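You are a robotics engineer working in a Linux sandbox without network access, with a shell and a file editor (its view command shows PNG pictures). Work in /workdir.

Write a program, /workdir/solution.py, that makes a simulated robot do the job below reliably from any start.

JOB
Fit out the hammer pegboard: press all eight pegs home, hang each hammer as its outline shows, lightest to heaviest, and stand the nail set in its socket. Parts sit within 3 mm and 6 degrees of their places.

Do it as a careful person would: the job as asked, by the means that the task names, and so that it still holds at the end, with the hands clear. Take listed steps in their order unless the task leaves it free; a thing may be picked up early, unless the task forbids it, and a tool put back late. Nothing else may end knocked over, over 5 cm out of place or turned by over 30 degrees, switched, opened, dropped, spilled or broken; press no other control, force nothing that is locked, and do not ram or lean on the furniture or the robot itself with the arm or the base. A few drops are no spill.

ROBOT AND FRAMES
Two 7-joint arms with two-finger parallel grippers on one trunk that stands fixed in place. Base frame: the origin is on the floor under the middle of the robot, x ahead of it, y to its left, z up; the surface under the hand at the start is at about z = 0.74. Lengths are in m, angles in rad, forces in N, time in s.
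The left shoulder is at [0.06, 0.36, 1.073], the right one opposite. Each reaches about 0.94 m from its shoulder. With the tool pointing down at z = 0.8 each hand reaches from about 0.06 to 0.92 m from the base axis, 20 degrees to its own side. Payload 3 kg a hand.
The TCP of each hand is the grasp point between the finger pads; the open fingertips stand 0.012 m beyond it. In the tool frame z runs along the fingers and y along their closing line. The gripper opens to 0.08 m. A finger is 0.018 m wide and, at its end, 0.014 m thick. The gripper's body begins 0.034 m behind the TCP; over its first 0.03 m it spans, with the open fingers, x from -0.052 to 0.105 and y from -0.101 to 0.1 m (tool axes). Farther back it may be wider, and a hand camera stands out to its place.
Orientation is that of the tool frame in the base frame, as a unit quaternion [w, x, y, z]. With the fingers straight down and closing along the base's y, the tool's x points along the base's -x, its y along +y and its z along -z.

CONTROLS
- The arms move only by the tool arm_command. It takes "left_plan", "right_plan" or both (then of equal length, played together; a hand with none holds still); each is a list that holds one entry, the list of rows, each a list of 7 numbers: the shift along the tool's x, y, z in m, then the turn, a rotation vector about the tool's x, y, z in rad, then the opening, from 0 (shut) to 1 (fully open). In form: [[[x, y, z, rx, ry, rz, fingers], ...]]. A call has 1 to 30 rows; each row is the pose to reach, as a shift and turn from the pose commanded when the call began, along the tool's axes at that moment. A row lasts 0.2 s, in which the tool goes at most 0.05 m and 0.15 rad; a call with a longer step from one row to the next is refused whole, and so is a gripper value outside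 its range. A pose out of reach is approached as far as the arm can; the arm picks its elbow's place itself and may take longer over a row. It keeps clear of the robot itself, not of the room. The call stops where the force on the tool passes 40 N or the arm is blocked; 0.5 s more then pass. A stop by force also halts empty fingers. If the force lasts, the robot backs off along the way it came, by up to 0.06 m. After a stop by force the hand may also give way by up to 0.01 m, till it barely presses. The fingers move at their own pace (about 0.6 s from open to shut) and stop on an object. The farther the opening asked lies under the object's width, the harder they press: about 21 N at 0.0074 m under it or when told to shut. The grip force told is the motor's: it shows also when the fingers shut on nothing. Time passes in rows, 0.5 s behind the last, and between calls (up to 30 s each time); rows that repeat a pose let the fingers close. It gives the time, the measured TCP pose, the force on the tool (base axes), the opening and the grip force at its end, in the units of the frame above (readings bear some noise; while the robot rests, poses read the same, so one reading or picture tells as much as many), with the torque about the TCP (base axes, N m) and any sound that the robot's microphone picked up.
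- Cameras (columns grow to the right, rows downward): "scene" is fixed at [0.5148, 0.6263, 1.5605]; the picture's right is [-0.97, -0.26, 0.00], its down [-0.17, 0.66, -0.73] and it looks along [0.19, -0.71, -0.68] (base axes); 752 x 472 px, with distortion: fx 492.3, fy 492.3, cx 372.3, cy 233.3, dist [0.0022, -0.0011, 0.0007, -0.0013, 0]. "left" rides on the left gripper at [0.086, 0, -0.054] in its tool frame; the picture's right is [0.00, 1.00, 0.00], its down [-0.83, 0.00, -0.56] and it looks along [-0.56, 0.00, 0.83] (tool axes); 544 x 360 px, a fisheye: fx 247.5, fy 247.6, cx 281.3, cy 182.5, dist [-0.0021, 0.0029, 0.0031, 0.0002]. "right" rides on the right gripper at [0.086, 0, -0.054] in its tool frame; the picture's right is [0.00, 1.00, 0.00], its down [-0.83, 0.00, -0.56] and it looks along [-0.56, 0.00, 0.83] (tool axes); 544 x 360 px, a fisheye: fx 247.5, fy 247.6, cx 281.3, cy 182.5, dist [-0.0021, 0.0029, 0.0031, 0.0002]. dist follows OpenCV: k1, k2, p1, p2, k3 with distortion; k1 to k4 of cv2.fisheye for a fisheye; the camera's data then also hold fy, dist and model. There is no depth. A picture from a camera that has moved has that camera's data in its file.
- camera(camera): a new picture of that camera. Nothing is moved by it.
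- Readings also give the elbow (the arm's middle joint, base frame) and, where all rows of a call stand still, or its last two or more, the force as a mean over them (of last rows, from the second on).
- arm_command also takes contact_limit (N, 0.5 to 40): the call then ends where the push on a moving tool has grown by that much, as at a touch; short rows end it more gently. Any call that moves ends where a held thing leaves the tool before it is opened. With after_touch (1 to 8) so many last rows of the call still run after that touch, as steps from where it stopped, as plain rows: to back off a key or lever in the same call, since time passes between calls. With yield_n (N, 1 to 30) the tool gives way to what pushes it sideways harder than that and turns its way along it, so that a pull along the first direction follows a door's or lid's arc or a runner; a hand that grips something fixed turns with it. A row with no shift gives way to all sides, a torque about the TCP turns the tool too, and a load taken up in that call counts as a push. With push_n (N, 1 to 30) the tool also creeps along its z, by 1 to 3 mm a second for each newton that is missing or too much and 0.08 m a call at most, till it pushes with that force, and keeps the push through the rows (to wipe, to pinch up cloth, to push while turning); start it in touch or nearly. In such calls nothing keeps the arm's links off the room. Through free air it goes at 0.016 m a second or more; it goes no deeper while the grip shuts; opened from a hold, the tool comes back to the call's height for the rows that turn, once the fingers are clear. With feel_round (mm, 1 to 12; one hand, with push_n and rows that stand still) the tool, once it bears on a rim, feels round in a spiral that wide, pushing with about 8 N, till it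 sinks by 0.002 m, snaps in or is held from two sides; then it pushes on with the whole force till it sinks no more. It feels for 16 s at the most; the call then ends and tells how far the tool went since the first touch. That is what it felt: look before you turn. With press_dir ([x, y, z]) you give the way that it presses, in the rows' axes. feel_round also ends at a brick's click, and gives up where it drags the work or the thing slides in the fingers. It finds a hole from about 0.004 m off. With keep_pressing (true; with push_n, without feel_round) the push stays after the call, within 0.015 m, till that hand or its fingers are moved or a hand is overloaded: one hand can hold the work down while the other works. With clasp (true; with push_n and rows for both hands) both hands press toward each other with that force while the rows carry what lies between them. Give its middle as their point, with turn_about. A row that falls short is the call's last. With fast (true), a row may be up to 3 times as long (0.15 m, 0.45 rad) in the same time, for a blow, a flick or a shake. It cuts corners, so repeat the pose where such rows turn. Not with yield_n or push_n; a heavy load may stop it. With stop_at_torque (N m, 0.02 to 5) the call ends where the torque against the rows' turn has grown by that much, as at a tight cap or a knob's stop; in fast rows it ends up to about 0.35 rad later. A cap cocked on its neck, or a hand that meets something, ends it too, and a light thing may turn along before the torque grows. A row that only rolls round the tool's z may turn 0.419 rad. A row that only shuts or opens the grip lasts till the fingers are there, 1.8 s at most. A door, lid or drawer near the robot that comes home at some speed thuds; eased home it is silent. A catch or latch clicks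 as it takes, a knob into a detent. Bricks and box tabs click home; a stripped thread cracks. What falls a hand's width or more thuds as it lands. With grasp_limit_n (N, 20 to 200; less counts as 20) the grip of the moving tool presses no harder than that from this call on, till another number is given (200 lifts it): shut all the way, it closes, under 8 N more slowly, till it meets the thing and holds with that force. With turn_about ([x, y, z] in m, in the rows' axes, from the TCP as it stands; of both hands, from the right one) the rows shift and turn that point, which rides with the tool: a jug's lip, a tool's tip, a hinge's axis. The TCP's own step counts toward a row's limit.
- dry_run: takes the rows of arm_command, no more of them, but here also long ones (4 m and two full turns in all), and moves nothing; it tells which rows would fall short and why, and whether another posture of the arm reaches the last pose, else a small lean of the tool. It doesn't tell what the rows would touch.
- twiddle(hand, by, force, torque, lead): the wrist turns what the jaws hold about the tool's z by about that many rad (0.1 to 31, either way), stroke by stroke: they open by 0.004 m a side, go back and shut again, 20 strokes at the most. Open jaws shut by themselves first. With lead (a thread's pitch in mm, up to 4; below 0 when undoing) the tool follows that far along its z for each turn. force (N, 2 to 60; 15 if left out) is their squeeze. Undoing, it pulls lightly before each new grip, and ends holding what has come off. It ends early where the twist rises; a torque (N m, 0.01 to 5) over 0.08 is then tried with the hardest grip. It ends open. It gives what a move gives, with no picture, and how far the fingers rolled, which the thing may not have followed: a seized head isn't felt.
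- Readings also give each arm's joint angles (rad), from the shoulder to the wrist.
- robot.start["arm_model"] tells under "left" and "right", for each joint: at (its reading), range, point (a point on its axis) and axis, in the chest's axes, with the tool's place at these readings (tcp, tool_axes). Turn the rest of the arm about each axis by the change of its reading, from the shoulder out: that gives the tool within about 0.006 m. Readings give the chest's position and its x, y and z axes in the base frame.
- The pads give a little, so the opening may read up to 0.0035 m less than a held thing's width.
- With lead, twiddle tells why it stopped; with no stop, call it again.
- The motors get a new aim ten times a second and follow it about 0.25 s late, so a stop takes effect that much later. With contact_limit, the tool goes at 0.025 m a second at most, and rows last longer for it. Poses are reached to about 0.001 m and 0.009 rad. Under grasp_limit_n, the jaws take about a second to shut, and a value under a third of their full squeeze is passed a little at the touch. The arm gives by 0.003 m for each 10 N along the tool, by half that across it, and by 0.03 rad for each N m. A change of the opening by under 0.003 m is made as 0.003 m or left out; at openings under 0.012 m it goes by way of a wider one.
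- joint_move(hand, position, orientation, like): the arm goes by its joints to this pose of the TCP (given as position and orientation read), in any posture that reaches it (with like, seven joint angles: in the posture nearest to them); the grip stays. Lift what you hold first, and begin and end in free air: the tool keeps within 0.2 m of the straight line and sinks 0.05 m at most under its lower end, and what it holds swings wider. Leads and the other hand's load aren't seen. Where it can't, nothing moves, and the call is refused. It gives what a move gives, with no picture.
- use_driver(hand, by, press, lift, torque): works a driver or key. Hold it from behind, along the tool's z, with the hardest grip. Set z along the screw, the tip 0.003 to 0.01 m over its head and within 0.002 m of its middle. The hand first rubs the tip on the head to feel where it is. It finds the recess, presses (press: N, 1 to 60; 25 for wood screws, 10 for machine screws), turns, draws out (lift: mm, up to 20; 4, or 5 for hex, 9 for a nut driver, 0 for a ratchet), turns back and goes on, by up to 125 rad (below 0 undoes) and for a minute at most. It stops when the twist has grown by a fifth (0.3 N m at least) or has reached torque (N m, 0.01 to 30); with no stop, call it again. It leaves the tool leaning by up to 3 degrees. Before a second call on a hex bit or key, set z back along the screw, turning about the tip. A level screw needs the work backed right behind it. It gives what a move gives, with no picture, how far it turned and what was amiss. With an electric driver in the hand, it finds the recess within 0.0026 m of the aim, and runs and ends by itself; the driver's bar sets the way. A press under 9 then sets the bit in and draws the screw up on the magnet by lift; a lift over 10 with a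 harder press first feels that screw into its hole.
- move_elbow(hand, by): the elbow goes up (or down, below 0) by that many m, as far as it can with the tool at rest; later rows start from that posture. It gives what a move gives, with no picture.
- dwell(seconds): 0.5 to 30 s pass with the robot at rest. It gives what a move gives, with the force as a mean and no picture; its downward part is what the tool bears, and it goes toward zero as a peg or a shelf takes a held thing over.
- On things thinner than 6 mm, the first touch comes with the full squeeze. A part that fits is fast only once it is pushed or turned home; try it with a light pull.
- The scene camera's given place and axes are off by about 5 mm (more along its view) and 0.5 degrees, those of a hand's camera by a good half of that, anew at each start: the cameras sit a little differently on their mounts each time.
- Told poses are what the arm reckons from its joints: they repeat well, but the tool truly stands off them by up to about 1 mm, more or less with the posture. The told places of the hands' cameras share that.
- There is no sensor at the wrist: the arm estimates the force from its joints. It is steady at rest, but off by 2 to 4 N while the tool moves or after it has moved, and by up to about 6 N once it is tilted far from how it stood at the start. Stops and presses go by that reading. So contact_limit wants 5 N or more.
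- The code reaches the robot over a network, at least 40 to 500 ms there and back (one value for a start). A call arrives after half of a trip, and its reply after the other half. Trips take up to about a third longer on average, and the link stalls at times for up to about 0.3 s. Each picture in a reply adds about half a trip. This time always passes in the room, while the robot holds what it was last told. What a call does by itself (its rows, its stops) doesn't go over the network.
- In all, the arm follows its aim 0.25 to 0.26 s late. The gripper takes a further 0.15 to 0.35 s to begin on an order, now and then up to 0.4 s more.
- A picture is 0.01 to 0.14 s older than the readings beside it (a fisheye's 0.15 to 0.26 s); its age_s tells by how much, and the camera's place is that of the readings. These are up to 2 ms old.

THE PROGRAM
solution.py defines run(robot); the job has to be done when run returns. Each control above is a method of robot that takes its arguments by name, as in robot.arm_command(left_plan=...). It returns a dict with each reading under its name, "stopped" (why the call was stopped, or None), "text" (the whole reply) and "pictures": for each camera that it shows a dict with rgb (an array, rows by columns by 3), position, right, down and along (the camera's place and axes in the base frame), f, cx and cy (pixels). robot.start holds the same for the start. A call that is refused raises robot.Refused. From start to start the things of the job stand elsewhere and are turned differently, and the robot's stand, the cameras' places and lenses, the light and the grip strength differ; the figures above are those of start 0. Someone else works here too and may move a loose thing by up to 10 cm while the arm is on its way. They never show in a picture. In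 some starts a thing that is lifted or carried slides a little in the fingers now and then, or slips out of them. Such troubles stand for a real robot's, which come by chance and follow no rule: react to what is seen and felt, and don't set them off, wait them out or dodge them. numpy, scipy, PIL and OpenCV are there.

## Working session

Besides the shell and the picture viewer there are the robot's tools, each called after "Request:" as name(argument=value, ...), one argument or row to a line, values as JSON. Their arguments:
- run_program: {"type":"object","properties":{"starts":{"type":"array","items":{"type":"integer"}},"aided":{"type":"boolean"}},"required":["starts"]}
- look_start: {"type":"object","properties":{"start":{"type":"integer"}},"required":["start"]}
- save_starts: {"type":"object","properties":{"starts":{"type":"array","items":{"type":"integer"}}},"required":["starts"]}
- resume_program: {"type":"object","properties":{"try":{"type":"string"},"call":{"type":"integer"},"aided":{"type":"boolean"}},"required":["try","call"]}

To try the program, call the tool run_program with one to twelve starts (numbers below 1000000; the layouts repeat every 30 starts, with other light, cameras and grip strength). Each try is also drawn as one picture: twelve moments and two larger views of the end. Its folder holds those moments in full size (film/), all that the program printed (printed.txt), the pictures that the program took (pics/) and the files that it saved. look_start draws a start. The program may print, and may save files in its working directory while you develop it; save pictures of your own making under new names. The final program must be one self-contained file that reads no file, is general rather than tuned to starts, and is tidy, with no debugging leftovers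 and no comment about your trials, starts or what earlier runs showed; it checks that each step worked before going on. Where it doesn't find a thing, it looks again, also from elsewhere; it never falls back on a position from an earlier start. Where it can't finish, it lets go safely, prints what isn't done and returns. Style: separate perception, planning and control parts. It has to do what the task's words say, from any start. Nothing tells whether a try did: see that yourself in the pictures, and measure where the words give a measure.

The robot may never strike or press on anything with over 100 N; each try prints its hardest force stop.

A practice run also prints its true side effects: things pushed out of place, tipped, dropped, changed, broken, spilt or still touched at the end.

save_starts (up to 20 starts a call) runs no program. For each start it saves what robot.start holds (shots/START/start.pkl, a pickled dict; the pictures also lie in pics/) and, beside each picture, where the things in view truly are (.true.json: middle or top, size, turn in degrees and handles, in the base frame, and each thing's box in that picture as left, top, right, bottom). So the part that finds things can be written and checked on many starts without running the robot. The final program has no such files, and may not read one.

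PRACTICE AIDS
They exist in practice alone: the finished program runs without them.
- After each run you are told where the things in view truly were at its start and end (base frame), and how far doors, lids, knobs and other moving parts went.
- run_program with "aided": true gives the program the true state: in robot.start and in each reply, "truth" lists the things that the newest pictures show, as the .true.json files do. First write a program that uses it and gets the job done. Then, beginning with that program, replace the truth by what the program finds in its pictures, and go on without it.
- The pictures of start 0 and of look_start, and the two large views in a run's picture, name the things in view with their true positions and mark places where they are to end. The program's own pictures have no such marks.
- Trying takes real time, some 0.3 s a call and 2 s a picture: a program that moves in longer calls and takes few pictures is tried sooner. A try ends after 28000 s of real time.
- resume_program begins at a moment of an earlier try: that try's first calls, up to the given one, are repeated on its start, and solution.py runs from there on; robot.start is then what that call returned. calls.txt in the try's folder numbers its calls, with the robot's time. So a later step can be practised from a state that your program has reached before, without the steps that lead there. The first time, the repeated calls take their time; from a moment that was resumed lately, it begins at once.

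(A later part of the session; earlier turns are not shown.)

```bash
cd /workdir; ls; ls src dev runs; wc -l src/*; cat src/a_geometry.py src/b_models.py
```

```text
__pycache__
dev
pics
runs
shots
solution.py
src
start0
view
dev:
T.py
ba1.py
ba2.py
ba3.pkl
ba3.py
ba4.pkl
ba4.py
ba5.py
ba6.py
base.py
boardcams.pkl
cam.py
e1.py
e2.py
e3.py
e4.py
e5.py
e6.py
e7.py
e8.py
ev.py
ev1.py
ev2.py
ext1.py
ext2.py
ext3.py
hook.py
kin.py
kinb.py
m1.py
m2.py
m3.py
m4.py
mk.sh
mkx.sh
mont.py
p1.py
p2.py
p3.py
p4.py
p5.py
p6.py
p7.py
prof.pkl
q1.py
q2.py
q3.py
q4.py
q5.py
q6.py
q7.py
r1.py
resume.py
s1.py
s2.py
s3.py
sb.sh
show.sh
src_013
src_014
startcams.pkl
sweep.py
t1.py
t2.py
x_cal.py

runs:
002_start1
004_start0
005_start0
006_start0
007_start3
008_start1
008_start10
008_start11
008_start12
008_start13
008_start2
008_start4
008_start5
008_start6
008_start7
008_start8
008_start9
009_start23
010_start13
011_start3
012_start3
013_start3
014_start0
014_start1
014_start11
014_start2
015_start1

src:
a_geometry.py
b_models.py
c_perception.py
d_planning.py
e_passages.py
f_control.py
g_job.py
   78 src/a_geometry.py
  209 src/b_models.py
  354 src/c_perception.py
  270 src/d_planning.py
  208 src/e_passages.py
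  128 src/f_control.py
  356 src/g_job.py
 1603 total
"""Fits out the hammer pegboard: presses the pegs home, hangs the hammers and stands the nail set.

The file has six parts: geometry, models, perception, planning, control and the job.
A pose is a 4 x 4 matrix. Tables of shapes are in mm, all else is in m, rad and N.
"""
from dataclasses import dataclass, replace
from heapq import merge
from itertools import islice, product, repeat

import cv2
import numpy as np
from scipy.spatial.transform import Rotation

MM = 0.001


class Setback(Exception):
    """A step did not work; the job may look again and retry."""


class Slip(Setback):
    """A part has left the fingers."""


# ======================================================================================
# Geometry
# ======================================================================================

def shift(x=0.0, y=0.0, z=0.0):
    pose = np.eye(4)
    pose[:3, 3] = x, y, z
    return pose


def turn(x=0.0, y=0.0, z=0.0):
    pose = np.eye(4)
    pose[:3, :3] = cv2.Rodrigues(np.array([x, y, z], float))[0]
    return pose


def step(six):
    """The pose made of a shift and a rotation vector."""
    return shift(*six[:3]) @ turn(*six[3:])


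def step_between(start, end):
    """The shift and rotation vector that lead from one pose to another, in the axes of the first."""
    change = inv(start) @ end
    return np.r_[change[:3, 3], Rotation.from_matrix(change[:3, :3]).as_rotvec()]


def line(start, end, count):
    """Evenly spaced poses after start, up to end."""
    whole = step_between(start, end)
    return [start @ step(whole * (k + 1) / count) for k in range(count)]


def placed(pose, points):
    """Points given in a frame, in the axes that its pose (or each of many poses) is given in."""
    points = np.asarray(points, float)
    if pose.ndim == 2:
        return points @ pose[:3, :3].T + pose[:3, 3]
    return points @ pose[:, :3, :3].transpose(0, 2, 1) + pose[:, None, :3, 3]


def norm(vectors):
    return np.linalg.norm(vectors, axis=-1)


def distance(pose, other):
    return norm(pose[:3, 3] - other[:3, 3])


def is_upright(pose):
    return pose[2, 2] > 0.9


inv = np.linalg.inv


# ======================================================================================
# Models
#
# The board's frame stands on the table under the board's face, in line with the middle
# of the peg rack: x into the board, y to the left, z up. A part's frame is at its top
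# (head, knob or cap) with z pointing out of that top; a hanging hammer has the board's axes.
# ======================================================================================

class Shape:
    """A union of convex pieces, each spanning two neighbouring rings of a painted section."""

    def __init__(self, *sections):
        self.sections = sections
        self.pieces = [np.vstack(rings[k:k + 2]) for _, rings in sections for k in range(len(rings) - 1)]
        self.paints = [paint for paint, rings in sections for _ in range(len(rings) - 1)]
        self.points = np.vstack(self.pieces)


def oval(squareness):
    """A unit ring: a circle at squareness 2, more and more a square above that."""
    angle = np.linspace(0, 2 * np.pi, 16, endpoint=False)
    circle = np.c_[np.cos(angle), np.sin(angle)]
    return np.sign(circle) * np.abs(circle) ** (2 / squareness)


def rod(stations, flatten=1.0, squareness=2):
    """Rings along -z from (distance from the top, radius)."""
    ring = oval(squareness)
    return np.array([np.c_[ring * [flatten * radius, radius], np.full(len(ring), -depth)]
                     for depth, radius in stations]) * MM


def bar(stations, squareness):
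    """Rings along y from (y, top, bottom, half thickness)."""
    across, up = oval(squareness).T
    return np.array([np.c_[across * half, np.full(len(up), y), (up * (bottom - top) - top - bottom) / 2]
                     for y, top, bottom, half in stations]) * MM


def block(*stations):
    """Oblong rings along z from (z, x from, x to, y from, y to)."""
    return np.array([[(x0, y0, z), (x1, y0, z), (x1, y1, z), (x0, y1, z)] for z, x0, x1, y0, y1 in stations]) * MM


def skin(rings, spacing):
    """Points over the sides of a section, about a spacing apart."""
    patches = []
    for near, far in zip(rings, rings[1:]):
        for ring in np.linspace(near, far, 2 + int(norm(far - near).max() / spacing)):
            patches += [np.linspace(a, b, 1 + int(norm(b - a) / spacing), endpoint=False)
                        for a, b in zip(ring, np.roll(ring, 1, axis=0))]
    points = np.vstack(patches)
    return points[np.unique(np.round(points / (spacing / 2)), axis=0, return_index=True)[1]]


@dataclass(eq=False)
class Kind:
    """What is known of a part before it is seen."""
    name: str
    shape: Shape
    badge: str            # the paint that gives it away
    length: float
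    width: float          # between the pads
    rest_height: float    # of its axis, lying on a top
    balance: float        # distance of the centre of mass from the top
    home: np.ndarray = None    # in the board's frame

    def __post_init__(self):
        self.skin = np.vstack([skin(rings, 6 * MM) for _, rings in self.shape.sections])


def hammer_kind(name, colour, y, balance, head, handle):
    shape = Shape(*[("steel", rings) for rings in head], ("ash", handle[:4]), (colour, handle[3:]))
    half, _, _ = shape.points.max(0)
    return Kind(name, shape, colour, -handle[-1, 0, 2], 2 * handle[2, :, 1].max(), half, balance * MM,
                shift(-COLLAR - half - 2 * MM, y * MM, 290 * MM))


COLLAR = 3 * MM
HAMMERS = [
    hammer_kind("4 oz tack hammer", "yellow", 199.3, 55, [
        bar([(42.6, 6.2, 11.8, 2.8), (41.2, 4.4, 13.3, 4), (24.3, 2, 16.8, 6.1), (10.3, 0.5, 18.4, 9),
             (-2.1, 0, 18.2, 9.1), (-13.6, 0.1, 17.6, 8.6), (-34.3, 1.8, 15.5, 6.6), (-35, 3.3, 14.3, 5.7)], 4.1)],
        rod([(15, 8.7), (45, 7.8), (73, 7.1), (112.2, 8.9), (175, 9.2), (222, 10.2), (225, 8.8)], 0.8, 2.6)),
    hammer_kind("8 oz curved claw hammer", "green", 86.3, 60, [
        bar([(48.2, 4.9, 21.1, 8.9), (46.6, 0.9, 24, 11.6), (36, 0.7, 23.8, 11.6), (31.1, 3.4, 20.1, 8.5),
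             (25.1, 4.1, 18.5, 7.6), (10, 3.5, 20.6, 9.4)], 2),
        rod([(0, 9.5), (1.8, 12.6), (35.9, 13.7), (36.5, 12.1)], 0.73, 3.8),
        bar([(-3.4, -0.2, 20, 9.5), (-9.3, 0.5, 20.3, 9.2), (-18, 3.5, 20.4, 9.8), (-25.4, 8, 23.8, 10.5),
             (-33.2, 15.5, 30.7, 10.6), (-41, 28.4, 40.1, 10.7), (-47.3, 45.6, 49.1, 10.8)], 5.8)],
        rod([(35, 11.3), (57, 10.3), (79, 9.4), (125, 11.6), (200, 12.2), (245.7, 13.9), (250, 12.5)], 0.74, 2.9)),
    hammer_kind("12 oz straight claw hammer", "black", -53.7, 60, [
        bar([(60.3, 4.6, 24, 10.1), (58.8, 1.1, 27.4, 13.2), (36.7, 0.7, 27.4, 13.2), (31.4, 4, 25, 10.3),
             (24.6, 6.1, 23.7, 9), (11.1, 2.2, 26.6, 11.9)], 2.1),
        rod([(0.2, 10.9), (0.6, 12.7), (37.7, 15.3), (38.2, 13.3)], 0.7, 4.5),
        bar([(-3.5, 0, 17.8, 10.8), (-13.7, 0.6, 18.3, 10.2), (-26.5, 4.1, 17.6, 11.1), (-38.7, 8.6, 19.4, 11),
             (-51.7, 15.9, 22.9, 11.1), (-63.2, 24.7, 26.1, 11)], 5.9)],
        rod([(36, 11.9), (60, 10.5), (85, 9.7), (128.6, 12), (208, 12.7), (253.8, 14.3), (258, 12.9)], 0.77, 2.8)),
    hammer_kind("16 oz cross peen hammer", "white", -177.6, 52, [
        bar([(33, 6.7, 28.8, 11.6), (30.9, 3.3, 32.7, 14), (22.9, 1.3, 34, 14.9), (3.2, 0, 34, 16.1),
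             (-15.2, 0.3, 34.3, 16), (-25.6, 5.9, 33.8, 14.7), (-34, 12.9, 31.8, 13.7), (-37, 16.6, 28.6, 11.7)], 3.4)],
        rod([(30, 11.5), (52, 10.4), (74, 9.3), (120.8, 11.7), (192, 12.4), (236.1, 13.9), (240, 11.9)], 0.78, 2.6)),
]
PEG = Kind("peg", Shape(("walnut", rod([(0, 6), (3, 8.9), (10.6, 8.9)])), ("walnut", rod([(9, 4.8), (56, 4.8)])),
                        ("walnut", rod([(55, 8.9), (58, 8.9)])), ("walnut", rod([(57, 5.7), (71, 5.7), (72, 4.8)]))),
           "walnut", 72 * MM, 10 * MM, 9 * MM, 32 * MM)
SEATED_PEG = Shape(*PEG.shape.sections[:3])
PEG_STANDS_OUT = 58 * MM
NAIL_SET = Kind("nail set", Shape(("red", rod([(0, 5.4), (20.5, 5.4)], squareness=12)),
                                  ("steel", rod([(20, 3.85), (81.5, 3.85), (104, 1.1)]))),
                "red", 104 * MM, 11 * MM, 5 * MM, 40 * MM, shift(-30 * MM, -243.4 * MM, 189 * MM))

SHOWN_AT_HOME = {PEG: SEATED_PEG, NAIL_SET: Shape(NAIL_SET.shape.sections[0], ("steel", rod([(20, 3.85), (53, 3.85)])))}

# Each paint as the logarithm of its colour over the table's: brightness, red-green, yellow-blue.
TINTS = {"yellow": (0.04, 0.04, 0.86), "green": (-0.27, -0.57, -0.26), "black": (-0.62, -0.12, -0.3),
         "white": (0.58, -0.12, -0.26), "ash": (0.09, 0.08, 0.19), "steel": (-0.5, -0.05, -0.19),
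         "red": (-0.31, 0.67, 0.25), "walnut": (-0.55, 0.16, 0.08)}

HOLES = np.array([(0, 220.9, 267.9), (0, 178.8, 268), (0, 110.6, 266.2), (0, 63.6, 261.8), (0, -28.6, 260.9),
                  (0, -77.7, 267.3), (0, -154.1, 251.6), (0, -200.2, 251.5)]) * MM
PEG_HOMES = [shift(*hole) @ turn(y=-np.pi / 2) @ shift(z=PEG_STANDS_OUT) for hole in HOLES]
RACK_PLACES = [shift((-248 + 42 * row) * MM, side * MM, 78 * MM) for side in (24, -24) for row in range(4)]
SOCKET = block((77.6, -44.8, 0, -261, -227.5), (135, -44.8, 0, -261, -227.5))
SOCKET_TOP = SOCKET[..., 2].max()

# What shows on the board's face: the painted outlines, the holes and the socket.
BOARD = Shape(*[("outline", placed(kind.home, rings) * [0, 1, 1])
                for kind in HAMMERS for _, rings in kind.shape.sections],
              *[("hole", hole + rod([(0, 5.9)] * 2)[..., ::-1]) for hole in HOLES], ("socket", SOCKET))

TABLE_HEIGHT = 0.74
TABLE = block((-60, -355, 22, -1100, 395), (0, -355, 22, -1100, 395))
RACK = block((0, -266, 0, -40, 40), (20, -266, 0, -40, 40))
RACK_TOP = RACK[..., 2].max()
CRADLE_RISE = 11 * MM
FURNITURE = {
    "table": TABLE, "rack": RACK, "socket": SOCKET,
    "rack's foot": block((0, -266, -104, -55, 55), (4, -266, -104, -55, 55)),
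    "wall": block((-700, 20, 200, -1500, 1500), (1200, 20, 200, -1500, 1500)),
    "board": block((0, 0, 22, -277, 265), (345, 0, 22, -277, 265)),
    "cradle": block((0, -214, -157, -381, -358), (18, -214, -157, -381, -358)),
    "other work": block((0, -310, 0, -1100, -470), (35, -310, 0, -1100, -470)),
    "other tools": block((0, -330, 0, -1100, -640), (150, -330, 0, -1100, -640)),
    "poster": block((0, -80, 22, -1100, -495), (330, -80, 22, -1100, -495)),
}
TOPS = ("table", "rack", "rack's foot", "cradle")
ROBOT_STAND = block((0, -400, 200, -550, 550), (750, -400, 200, -550, 550))
ARM_BASE = block((-340, -90, 90, -90, 90), (90, -90, 90, -90, 90))

# The dark finger pads of the open hand as its camera sees them, in the tool's frame.
PAD_RIM = np.array([(8, 49.9, 10.7), (8, 38.6, 10.5), (-1, 38, 9.4), (-6, 39.1, 8.1), (-10, 40.6, -4.2),
                    (-10, 49.3, -4.1), (8, 49.6, -4.6)]) * MM
PADS = Shape(*[("pad", [PAD_RIM * [1, side, 1]] * 2) for side in (1, -1)])

CAMERA_PLACE, CAMERA_ALONG = np.array([(0.086, 0, -0.054), (-0.56, 0, 0.83)])
FULL_OPENING = 0.08
PALM_DEPTH = 34 * MM
FINGER = block((12, -9, 9, 0, 13), (-5, -9, 9, 0, 15), (-22, -10.5, 10.5, 0, 26), (-34, -10.5, 10.5, 0, 26))
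HAND_BODY = [block((-34, 0, 0, -80, 80), (-34, -21, 21, -101, 101), (-60, -26, 26, -103, 103),
                   (-100, -32, 32, -95, 95), (-135, -42, 42, -90, 90)),
             block((-47, -52, -22, -32, 32), (-85, -52, -22, -32, 32)),
             block((-47, 88, 100, -18, 18), (-68, 72, 114, -18, 18), (-90, 30, 100, -18, 18))]
PALM_EDGE = Shape(*[("hand", block((-34, -21, 21, y, y + 26), (-50, -24, 24, y, y + 26)))
                    for y in range(-104, 104, 26)])


def fingers(points, opening):
    """Points of one finger, for both fingers at an opening."""
    return [(points + [0, opening / 2, 0]) * [1, side, 1] for side in (1, -1)]


FINGER_SKIN = skin(FINGER, 6 * MM)
BODY_SKIN = np.vstack([skin(rings, 11 * MM) for rings in HAND_BODY])


def hand_points(opening):
    return np.vstack([BODY_SKIN] + fingers(FINGER_SKIN, opening))


@dataclass(eq=False)
class Part:
    kind: Kind
    pose: np.ndarray = None    # in the base frame; None while it is held or lost
    home: np.ndarray = None    # in the board's frame, once it has been put there
    done: bool = False         # seen to sit there as it should

    @property
    def shape(self):
        """As much of it as shows."""
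        return self.kind.shape if self.home is None else SHOWN_AT_HOME.get(self.kind, self.kind.shape)

    def lose(self):
        self.pose, self.home, self.done = None, None, False


@dataclass
class Scene:
    board: np.ndarray
    parts: list

    def standing(self, without=()):
        return [part for part in self.parts if part.pose is not None and part not in without]

    def free_rack_places(self):
        places = [self.board @ place for place in RACK_PLACES]
        return [place for place in places if all(distance(place, part.pose) > 0.015 for part in self.standing())]
```

```bash
cd /workdir; cat src/c_perception.py
```

```text
# ======================================================================================
# Perception
# ======================================================================================

# From red, green and blue to brightness, red against green, and yellow against blue.
OPPONENT = np.array([[1 / 3, 1 / 3, 1 / 3], [1.5, -1.5, 0], [0.6, 0.6, -1.2]], np.float32)


def told_camera_pose(picture):
    pose = shift(*picture["position"])
    axes = np.array([picture["right"], picture["down"], picture["along"]]).T
    pose[:3, :3] = Rotation.from_matrix(axes).as_matrix()
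    return pose


def sample(image, pixels):
    grid = np.asarray(pixels, np.float32).reshape(-1, pixels.shape[-2], 2)
    values = cv2.remap(image, grid, None, cv2.INTER_LINEAR)
    return values.reshape(pixels.shape[:-1] + image.shape[2:])


class View:
    """A picture with its lens, its pose, and a mask of where nothing known is in the way."""

    def __init__(self, picture, pose):
        self.pose = pose
        self.rgb = np.asarray(picture["rgb"], np.float32)
        self.colour = cv2.GaussianBlur(self.rgb, (0, 0), 0.6) @ OPPONENT.T
        self.focus = np.array([picture["f"], picture.get("fy", picture["f"])])
        self.centre = np.array([picture["cx"], picture["cy"]])
        self.dist = np.r_[picture.get("dist", []), np.zeros(5)]
        self.fisheye = picture.get("model") == "fisheye"
        rows, columns = np.indices(self.rgb.shape[:2])
        self.free = np.zeros(rows.shape, np.uint8)
        self.fingers = self.free.copy()
        self.free[2:-2, 2:-2] = 1
        if self.fisheye:
            self.free[np.hypot(columns - self.centre[0], rows - self.centre[1]) > 1.06 * self.focus[0]] = 0

    def lens(self, points):
        """Pixels of points given in the camera's axes."""
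        flat, depth, k = points[..., :2], points[..., 2:], self.dist
        if self.fisheye:
            radius = norm(flat)[..., None] + 1e-12
            angle = np.minimum(np.arctan2(radius, depth), 1.6)
            a2 = angle ** 2
            bent = flat / radius * angle * (1 + a2 * (k[0] + a2 * (k[1] + a2 * (k[2] + a2 * k[3]))))
        else:
            flat = np.clip(flat / np.maximum(depth, 1e-6), -2, 2)
            r2 = (flat ** 2).sum(-1, keepdims=True)
            skew = np.array([k[3], k[2]])
            bent = flat * (1 + r2 * (k[0] + r2 * (k[1] + r2 * k[4])) + 2 * (flat @ skew)[..., None]) + r2 * skew
        return bent * self.focus + self.centre

    def pixels(self, points):
        return self.lens(placed(inv(self.pose), points))

    def cover(self, shape, pose, margin=0):
        """A mask of the pixels that a shape covers."""
        mask = np.zeros_like(self.free)
        for piece in shape.pieces:
            hull = cv2.convexHull(np.int32(self.pixels(placed(pose, piece)) * 16))
            cv2.fillConvexPoly(mask, hull, 1, shift=4)
        return cv2.dilate(mask, np.ones((2 * margin + 1,) * 2, np.uint8))

    def screened(self, parts):
        """A mask of what the hand, the thing in it and these parts hide."""
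        mask = self.fingers.copy()
        for part in parts:
            mask |= self.cover(part.shape, part.pose, 3)
        return mask

    def range_to(self, shape, pose):
        return norm(placed(pose, shape.points.mean(0)) - self.pose[:3, 3])


def silhouette(view, shape, pose):
    """Points along a shape's outline in a view: in its own frame, as pixels, their outward normals, their paints."""
    to_camera = inv(view.pose) @ pose
    fine = np.zeros(np.multiply(view.free.shape, 2), np.uint8)
    starts, ends, paints = [], [], []
    for piece, paint in zip(shape.pieces, shape.paints):
        pixels = view.lens(placed(to_camera, piece))
        hull = cv2.convexHull(np.float32(pixels), returnPoints=False)[:, 0]
        cv2.fillConvexPoly(fine, np.int32(pixels[hull] * 32), 1, shift=4)
        starts.append(piece[hull])
        ends.append(piece[np.roll(hull, -1)])
        paints += [paint] * len(hull)
    starts, ends = np.vstack(starts), np.vstack(ends)
    spans = view.lens(placed(to_camera, ends)) - view.lens(placed(to_camera, starts))
    lengths = norm(spans) + 1e-9
    total = np.cumsum(lengths)
    marks = np.arange(1e-3, total[-1], max(2.0, total[-1] / 4000))
    edge = np.searchsorted(total, marks)
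    points = ends[edge] + (starts - ends)[edge] * ((total[edge] - marks) / lengths[edge])[:, None]
    pixels = view.lens(placed(to_camera, points))
    normals = spans[edge][:, ::-1] * [1, -1] / lengths[edge, None]
    keep = sample(fine, 2 * (pixels + 1.2 * normals)) == 0
    return points[keep], pixels[keep], normals[keep], np.array(paints)[edge[keep]]


class Trace:
    """The edges that a view shows near the outline of a shape."""

    def __init__(self, view, shape, covered, pose, reach):
        self.view = view
        points, pixels, normals, paints = silhouette(view, shape, pose)
        free = np.uint8(view.free > covered)
        self.outline_size = len(points)
        self.points, self.normals, self.paints = points[:0], normals[:0], paints[:0]
        self.found, self.strength = pixels[:0], np.zeros(0)
        seen = (sample(free, pixels + 2 * normals) & sample(free, pixels - 2 * normals)) > 0
        if seen.any():
            self.points, self.normals, self.paints = points[seen], normals[seen], paints[seen]
            self._seek(pixels[seen], reach, free)

    def _seek(self, pixels, reach, free):
        """Along each normal, takes the sharp change of colour that has the shape's own paint on its inner side."""
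        offsets = np.arange(-reach - 2.5, reach + 2.51, 0.5)
        probes = pixels[:, None] + offsets[:, None] * self.normals[:, None]
        aside = (self.normals[:, ::-1] * [1, -1])[:, None]
        profile = np.mean([sample(self.view.colour, probes + k * aside) for k in (-1, 0, 1)], axis=0)
        level = profile[..., 0].mean(1)[:, None] + 15
        change = norm(profile[:, 4:] - profile[:, :-4]) / level
        own = sample(self.view.colour, pixels - 2.5 * self.normals)
        for paint in set(self.paints):
            own[self.paints == paint] = np.median(own[self.paints == paint], axis=0)
        unlike = norm((profile - own[:, None]) * [0.5, 1, 1]) / level
        inner, outer = unlike[:, :-10], unlike[:, 10:]
        before, middle, after = change[:, 2:-4], change[:, 3:-3], change[:, 4:-2]
        offsets = offsets[5:-5]
        merit = (np.sqrt(middle) * (middle >= before) * (middle >= after) * sample(free, probes[:, 5:-5])
                 * (outer + 0.05) / (outer + inner + 0.1) * np.exp(-(offsets / reach) ** 2))
        at = np.arange(len(pixels)), merit.argmax(1)
        between = 0.25 * (after - before)[at] / np.maximum((2 * middle - before - after)[at], 1e-6)
        self.found = pixels + (offsets[at[1]] + np.clip(between, -0.25, 0.25))[:, None] * self.normals
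        self.strength = np.clip(middle[at] / 0.12, 0, 1) ** 2 * (merit[at] > 0)

    def misfit(self, pose):
        return ((self.view.pixels(placed(pose, self.points)) - self.found) * self.normals).sum(1)


SEEN, SURE = 0.5, 0.72    # the support with which a fit is believed, and with which no better one is sought


@dataclass
class Fit:
    pose: np.ndarray
    support: float    # share of the visible outline that lies on an edge
    visible: float    # share of the outline that could be seen


def fit_shape(sights, guess, slack, reach, pivot=np.eye(4)):
    """Moves a rigid thing onto its edges; a sight is a view, a shape of the thing, and a mask of what hides that.

    slack tells how far the guess may be off, as a shift and turn in the frame pivot (given in the thing's own).
    """
    slack = np.array(slack, float)
    loose = np.flatnonzero(slack)
    amounts = np.zeros(len(loose))

    def pose_at(values):
        six = np.zeros(6)
        six[loose] = values * slack[loose]
        return guess @ pivot @ step(six) @ inv(pivot)

    def misfits(values):
        return np.concatenate([trace.misfit(pose_at(values)) for trace in traces])

    for span in np.round(np.r_[np.geomspace(reach, 2.5, 2 + int(reach) // 3), 2.5] * 2) / 2:
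        traces = [Trace(*sight, pose_at(amounts), span) for sight in sights]
        if sum(len(trace.points) for trace in traces) < 12:
            return Fit(guess, 0.0, 0.0)
        strength = np.concatenate([trace.strength for trace in traces])
        errors = misfits(amounts)
        slopes = np.array([misfits(amounts + 0.01 * unit) - errors for unit in np.eye(len(loose))]).T / 0.01
        change = np.zeros(len(loose))
        for tolerance in np.geomspace(span, 0.28 * span, 6):
            weights = strength / (1 + ((errors + slopes @ change) / tolerance) ** 2) ** 2 / (2 * tolerance) ** 2
            weighted = slopes.T * weights
            change = -np.linalg.solve(weighted @ slopes + np.eye(len(loose)), weighted @ errors + amounts)
        amounts += change
    support = np.mean(strength * (np.abs(misfits(amounts)) < 1.2))
    return Fit(pose_at(amounts), float(support), len(strength) / sum(trace.outline_size for trace in traces))


def hand_view(picture, tool, mount, opening):
    """A hand camera's view; its mask leaves out the palm, and its fingers are noted apart."""
    view = View(picture, tool @ mount)
    view.free &= 1 - view.cover(PALM_EDGE, tool, 3)
    view.fingers = view.cover(Shape(*[("hand", rings) for rings in fingers(FINGER, opening)]), tool, 2)
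    return view


def calibrate_mount(picture, told_mount):
    """Where a hand's camera sits on its tool, from the pads of the open hand if they show."""
    fit = fit_shape([(View(picture, np.eye(4)), PADS, 0)], inv(told_mount), [3 * MM] * 3 + [0.004] * 3, 20, told_mount)
    return inv(fit.pose) if fit.support > 0.6 else told_mount


def search_board(views):
    """A rough pose of the board: where the red of the pictures best fills its painted handles."""
    on = np.array([placed(kind.home, (0, 0, -depth)) * [0, 1, 1] for kind in HAMMERS
                   for depth in np.linspace(0.01, kind.length - 0.01, 7)])
    points = np.vstack([on, on[np.arange(len(on)) % 7 > 0] + [0, 0.03, 0], on[np.arange(len(on)) % 7 > 0] - [0, 0.03, 0],
                        on[::7] + [0, 0, 0.025]])
    weights = np.where(np.arange(len(points)) < len(on), 1.0, -len(on) / (len(points) - len(on)))
    reds = [cv2.GaussianBlur(np.clip(2.5 * np.log((view.rgb[..., 0] + 5) / (view.rgb[..., 1] + 5)) - 0.8, 0, 1)
                             * (view.free > view.fingers), (0, 0), 1.5) for view in views]

    def best(xs, ys, yaws):
        poses = np.array([shift(x, y, TABLE_HEIGHT) @ turn(z=yaw) for x in xs for y in ys for yaw in yaws])
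        spots = placed(poses, points)
        return poses[np.argmax(sum(sample(red, view.pixels(spots)) @ weights for view, red in zip(views, reds)))]

    rough = best(np.arange(0.7, 1.1, 0.012), np.arange(-0.4, 0.4, 0.01), [-0.15, 0, 0.15])
    near = np.linspace(-0.02, 0.02, 9)
    return best(rough[0, 3] + near, rough[1, 3] + near, np.linspace(-0.2, 0.2, 11))


def fit_board(views, scene, slack, reach):
    """Fits the board's face together with the pegs that are seated in it."""
    pegs = [part for part in scene.standing() if part.kind is PEG and part.done]
    others = scene.standing(pegs)
    sights = [(view, BOARD, view.screened(pegs + others)) for view in views]
    if pegs:
        row = Shape(*[(paint, placed(peg.home, rings)) for peg in pegs for paint, rings in SEATED_PEG.sections])
        sights += [(view, row, view.screened(others)) for view in views]
    return fit_shape(sights, scene.board, [slack, slack, slack, 0.004, 0.004, slack * 2], reach, shift(z=0.2))


LYING = turn(y=np.pi / 2)
TINT_AXES = np.array([[1 / 3, 1 / 3, 1 / 3], [1, -1, 0], [0.5, 0.5, -1]], np.float32)
TINT_SCALE = np.array([0.35, 0.08, 0.15], np.float32)


def tints(view, board):
    """The view's colours measured against the table's own, or None if it shows too little of the table."""
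    logs = np.log(cv2.GaussianBlur(view.rgb, (0, 0), 0.8) + 5) @ TINT_AXES.T
    pixels = view.pixels(placed(board, np.mgrid[-0.34:-0.02:0.01, -0.45:0.38:0.01, 0:1].reshape(3, -1).T))[None]
    seen = sample(np.uint8(view.free > view.fingers), pixels)[0] > 0
    return logs - np.median(sample(logs, pixels)[0][seen], axis=0) if seen.sum() > 200 else None


def likeness(tint, paint):
    wanted = np.float32(TINTS[paint]) / TINT_SCALE
    return np.clip(1.15 - 1.3 * norm(tint / TINT_SCALE - wanted) / norm(wanted), 0, 1).astype(np.float32)


def search_lying(view, board, kind, height, covered):
    """Rough poses of a part that lies on a top of that height: where its paints show and their surround doesn't."""
    tint = tints(view, board)
    if tint is None:
        return []
    cell, corner = 3 * MM, np.array([-0.42, -0.64])
    grid = np.mgrid[0:148, 0:350].transpose(1, 2, 0) * cell + corner
    pixels = view.pixels(placed(board, np.dstack([grid, np.full(grid.shape[:2], height + kind.rest_height)])))
    free = sample(np.uint8(view.free > covered), pixels)
    maps = {paint: sample(likeness(tint, paint), pixels) * free for paint in set(kind.shape.paints)}

    probes = []
    for paint, rings in kind.shape.sections:
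        middles = np.vstack([np.linspace(a, b, 1 + int(norm(b - a) / 0.012), endpoint=False)
                             for a, b in zip(rings.mean(1), rings.mean(1)[1:])])
        if abs(middles[:, 1]).max() > 0.01:
            middles = middles[abs(middles[:, 1]) < 0.03]
        probes.append((paint, middles, 1.0 if paint == kind.badge else 0.4))
    badge = np.vstack([middles for paint, middles, _ in probes if paint == kind.badge])
    anchor = badge.mean(0)
    ends = np.array([badge[0] + [0, 0, 0.01], badge[-1] - [0, 0, 0.02]]).repeat(len(badge) // 3 + 1, axis=0)
    aside = [0, kind.width / 2 + 0.011, 0]
    probes = [probe for probe in probes if probe[0] != kind.badge] + [
        (kind.badge, badge, 1.0), (kind.badge, np.vstack([badge + aside, badge - aside, ends]), -1.0)]

    cells = np.argwhere(maps[kind.badge] > 0.35)
    cells = cells[np.argsort(-maps[kind.badge][tuple(cells.T)])][::1 + len(cells) // 700]
    if not len(cells):
        return []
    headings = np.array([turn(z=angle) @ LYING @ shift(*-anchor) for angle in np.radians(np.arange(0, 360, 3))])
    scores = sum(weight * sample(maps[paint], (cells[:, None, None] + placed(headings, points)[..., :2] / cell)
                                 .reshape(len(cells), -1, 2)[..., ::-1]).reshape(len(cells), len(headings), -1).mean(2)
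                 for paint, points, weight in probes)
    poses = []
    while len(poses) < 3 and scores.max() > 0.3:
        at, heading = np.unravel_index(scores.argmax(), scores.shape)
        poses.append(board @ shift(*(cells[at] * cell + corner), height + kind.rest_height) @ headings[heading])
        scores[np.ix_(norm(cells - cells[at]) * cell < kind.length / 3,
                      headings[:, :3, 2] @ headings[heading, :3, 2] > 0)] = 0
    return poses


def best_fit(sights, guesses, slack, reach, pivot=np.eye(4)):
    """The fit from the first guess that leaves no doubt, else the best from all."""
    best = Fit(guesses[0], 0.0, 0.0)
    for guess in guesses:
        fit = fit_shape(sights, guess, slack, reach, pivot)
        best = max(best, fit, key=lambda fit: fit.support * (fit.visible > 0.15))
        if best.support > SURE:
            break
    return best


def sights_of(views, scene, part, pose):
    """A part in the views, hidden by the hand and by the parts that are nearer."""
    return [(view, part.shape, view.screened([
        other for other in scene.standing([part])
        if view.range_to(other.shape, other.pose) < view.range_to(part.shape, pose)])) for view in views]


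def fit_resting(views, scene, part, guess, reach):
    """Fits a part that stands or lies on a top: flat on it if that will do, else propped up in any way."""
    sights, middle = sights_of(views, scene, part, guess), shift(z=-part.kind.length / 2)
    if is_upright(guess):
        return fit_shape(sights, guess, [0.005, 0.005, 0, 0, 0, 0], reach, middle)
    flat = fit_shape(sights, guess, [0, 0.01, 0.01, 0.06, 0, 0], reach, middle)
    if flat.support > SURE:
        return flat
    propped = fit_shape(sights, flat.pose, [0.008, 0.01, 0.01, 0.06, 0.08, 0.1 * (part.kind in HAMMERS)], reach, middle)
    return propped if propped.support > flat.support + 0.1 else flat


def search_resting(views, scene, part):
    """The best fit of a part that may be anywhere on the bench."""
    others = scene.standing([part])
    heights = (0, RACK_TOP, CRADLE_RISE) if part.kind is NAIL_SET else (0, RACK_TOP)
    guesses = scene.free_rack_places() if part.kind is PEG else []
    for view in views:
        covered = view.screened(other for other in others if other.kind is part.kind or other.home is not None)
        guesses += [guess for height in heights for guess in search_lying(view, scene.board, part.kind, height, covered)]
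    fits = [fit_resting(views, scene, part, guess, 6) for guess in guesses]
    return max(fits, key=lambda fit: fit.support * (fit.visible > 0.3), default=Fit(None, 0.0, 0.0))


def fit_held(view, tool, kind, grasp):
    """Fits a part between the pads, where it can have slid and pivoted."""
    slips = sorted(product((0, 5, -5, 10, -10, 17, -17, 25, -25), (0, 0.12, -0.12, 0.3, -0.3, 0.5, -0.5)),
                   key=lambda slip: abs(slip[0]) + 40 * abs(slip[1]))
    guesses = [tool @ turn(y=pivot) @ inv(grasp) @ shift(z=slide * MM) for slide, pivot in slips]
    covered = 0 if abs(grasp[2, 2]) > 0.9 else view.fingers
    slack = [0.0015, 0.0005, 0.004, 0.012, 0.12, 0.06 * (kind in HAMMERS)]
    return best_fit([(view, kind.shape, covered)], guesses, slack, 10, shift(*grasp[:3, 3]))


def fit_placed(view, scene, part, pose):
    """Fits a part that should be at home with this pose."""
    if part.kind is PEG:
        guesses, slack = [pose @ shift(z=out * MM) for out in (0, 4, 8)], [0.0005, 0.0005, 0.004, 0.01, 0.01, 0]
    elif part.kind is NAIL_SET:
        guesses, slack = [pose @ shift(z=out * MM) for out in (0, 6)], [0.001, 0.001, 0.004, 0.02, 0.02, 0.05]
    else:
        guesses, slack = [pose @ shift(x=-out * MM) for out in (0, 8, 18)], [0.004, 0.004, 0.004, 0.05, 0.02, 0.08]
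    return best_fit(sights_of([view], scene, part, pose), guesses, slack, 8)
```

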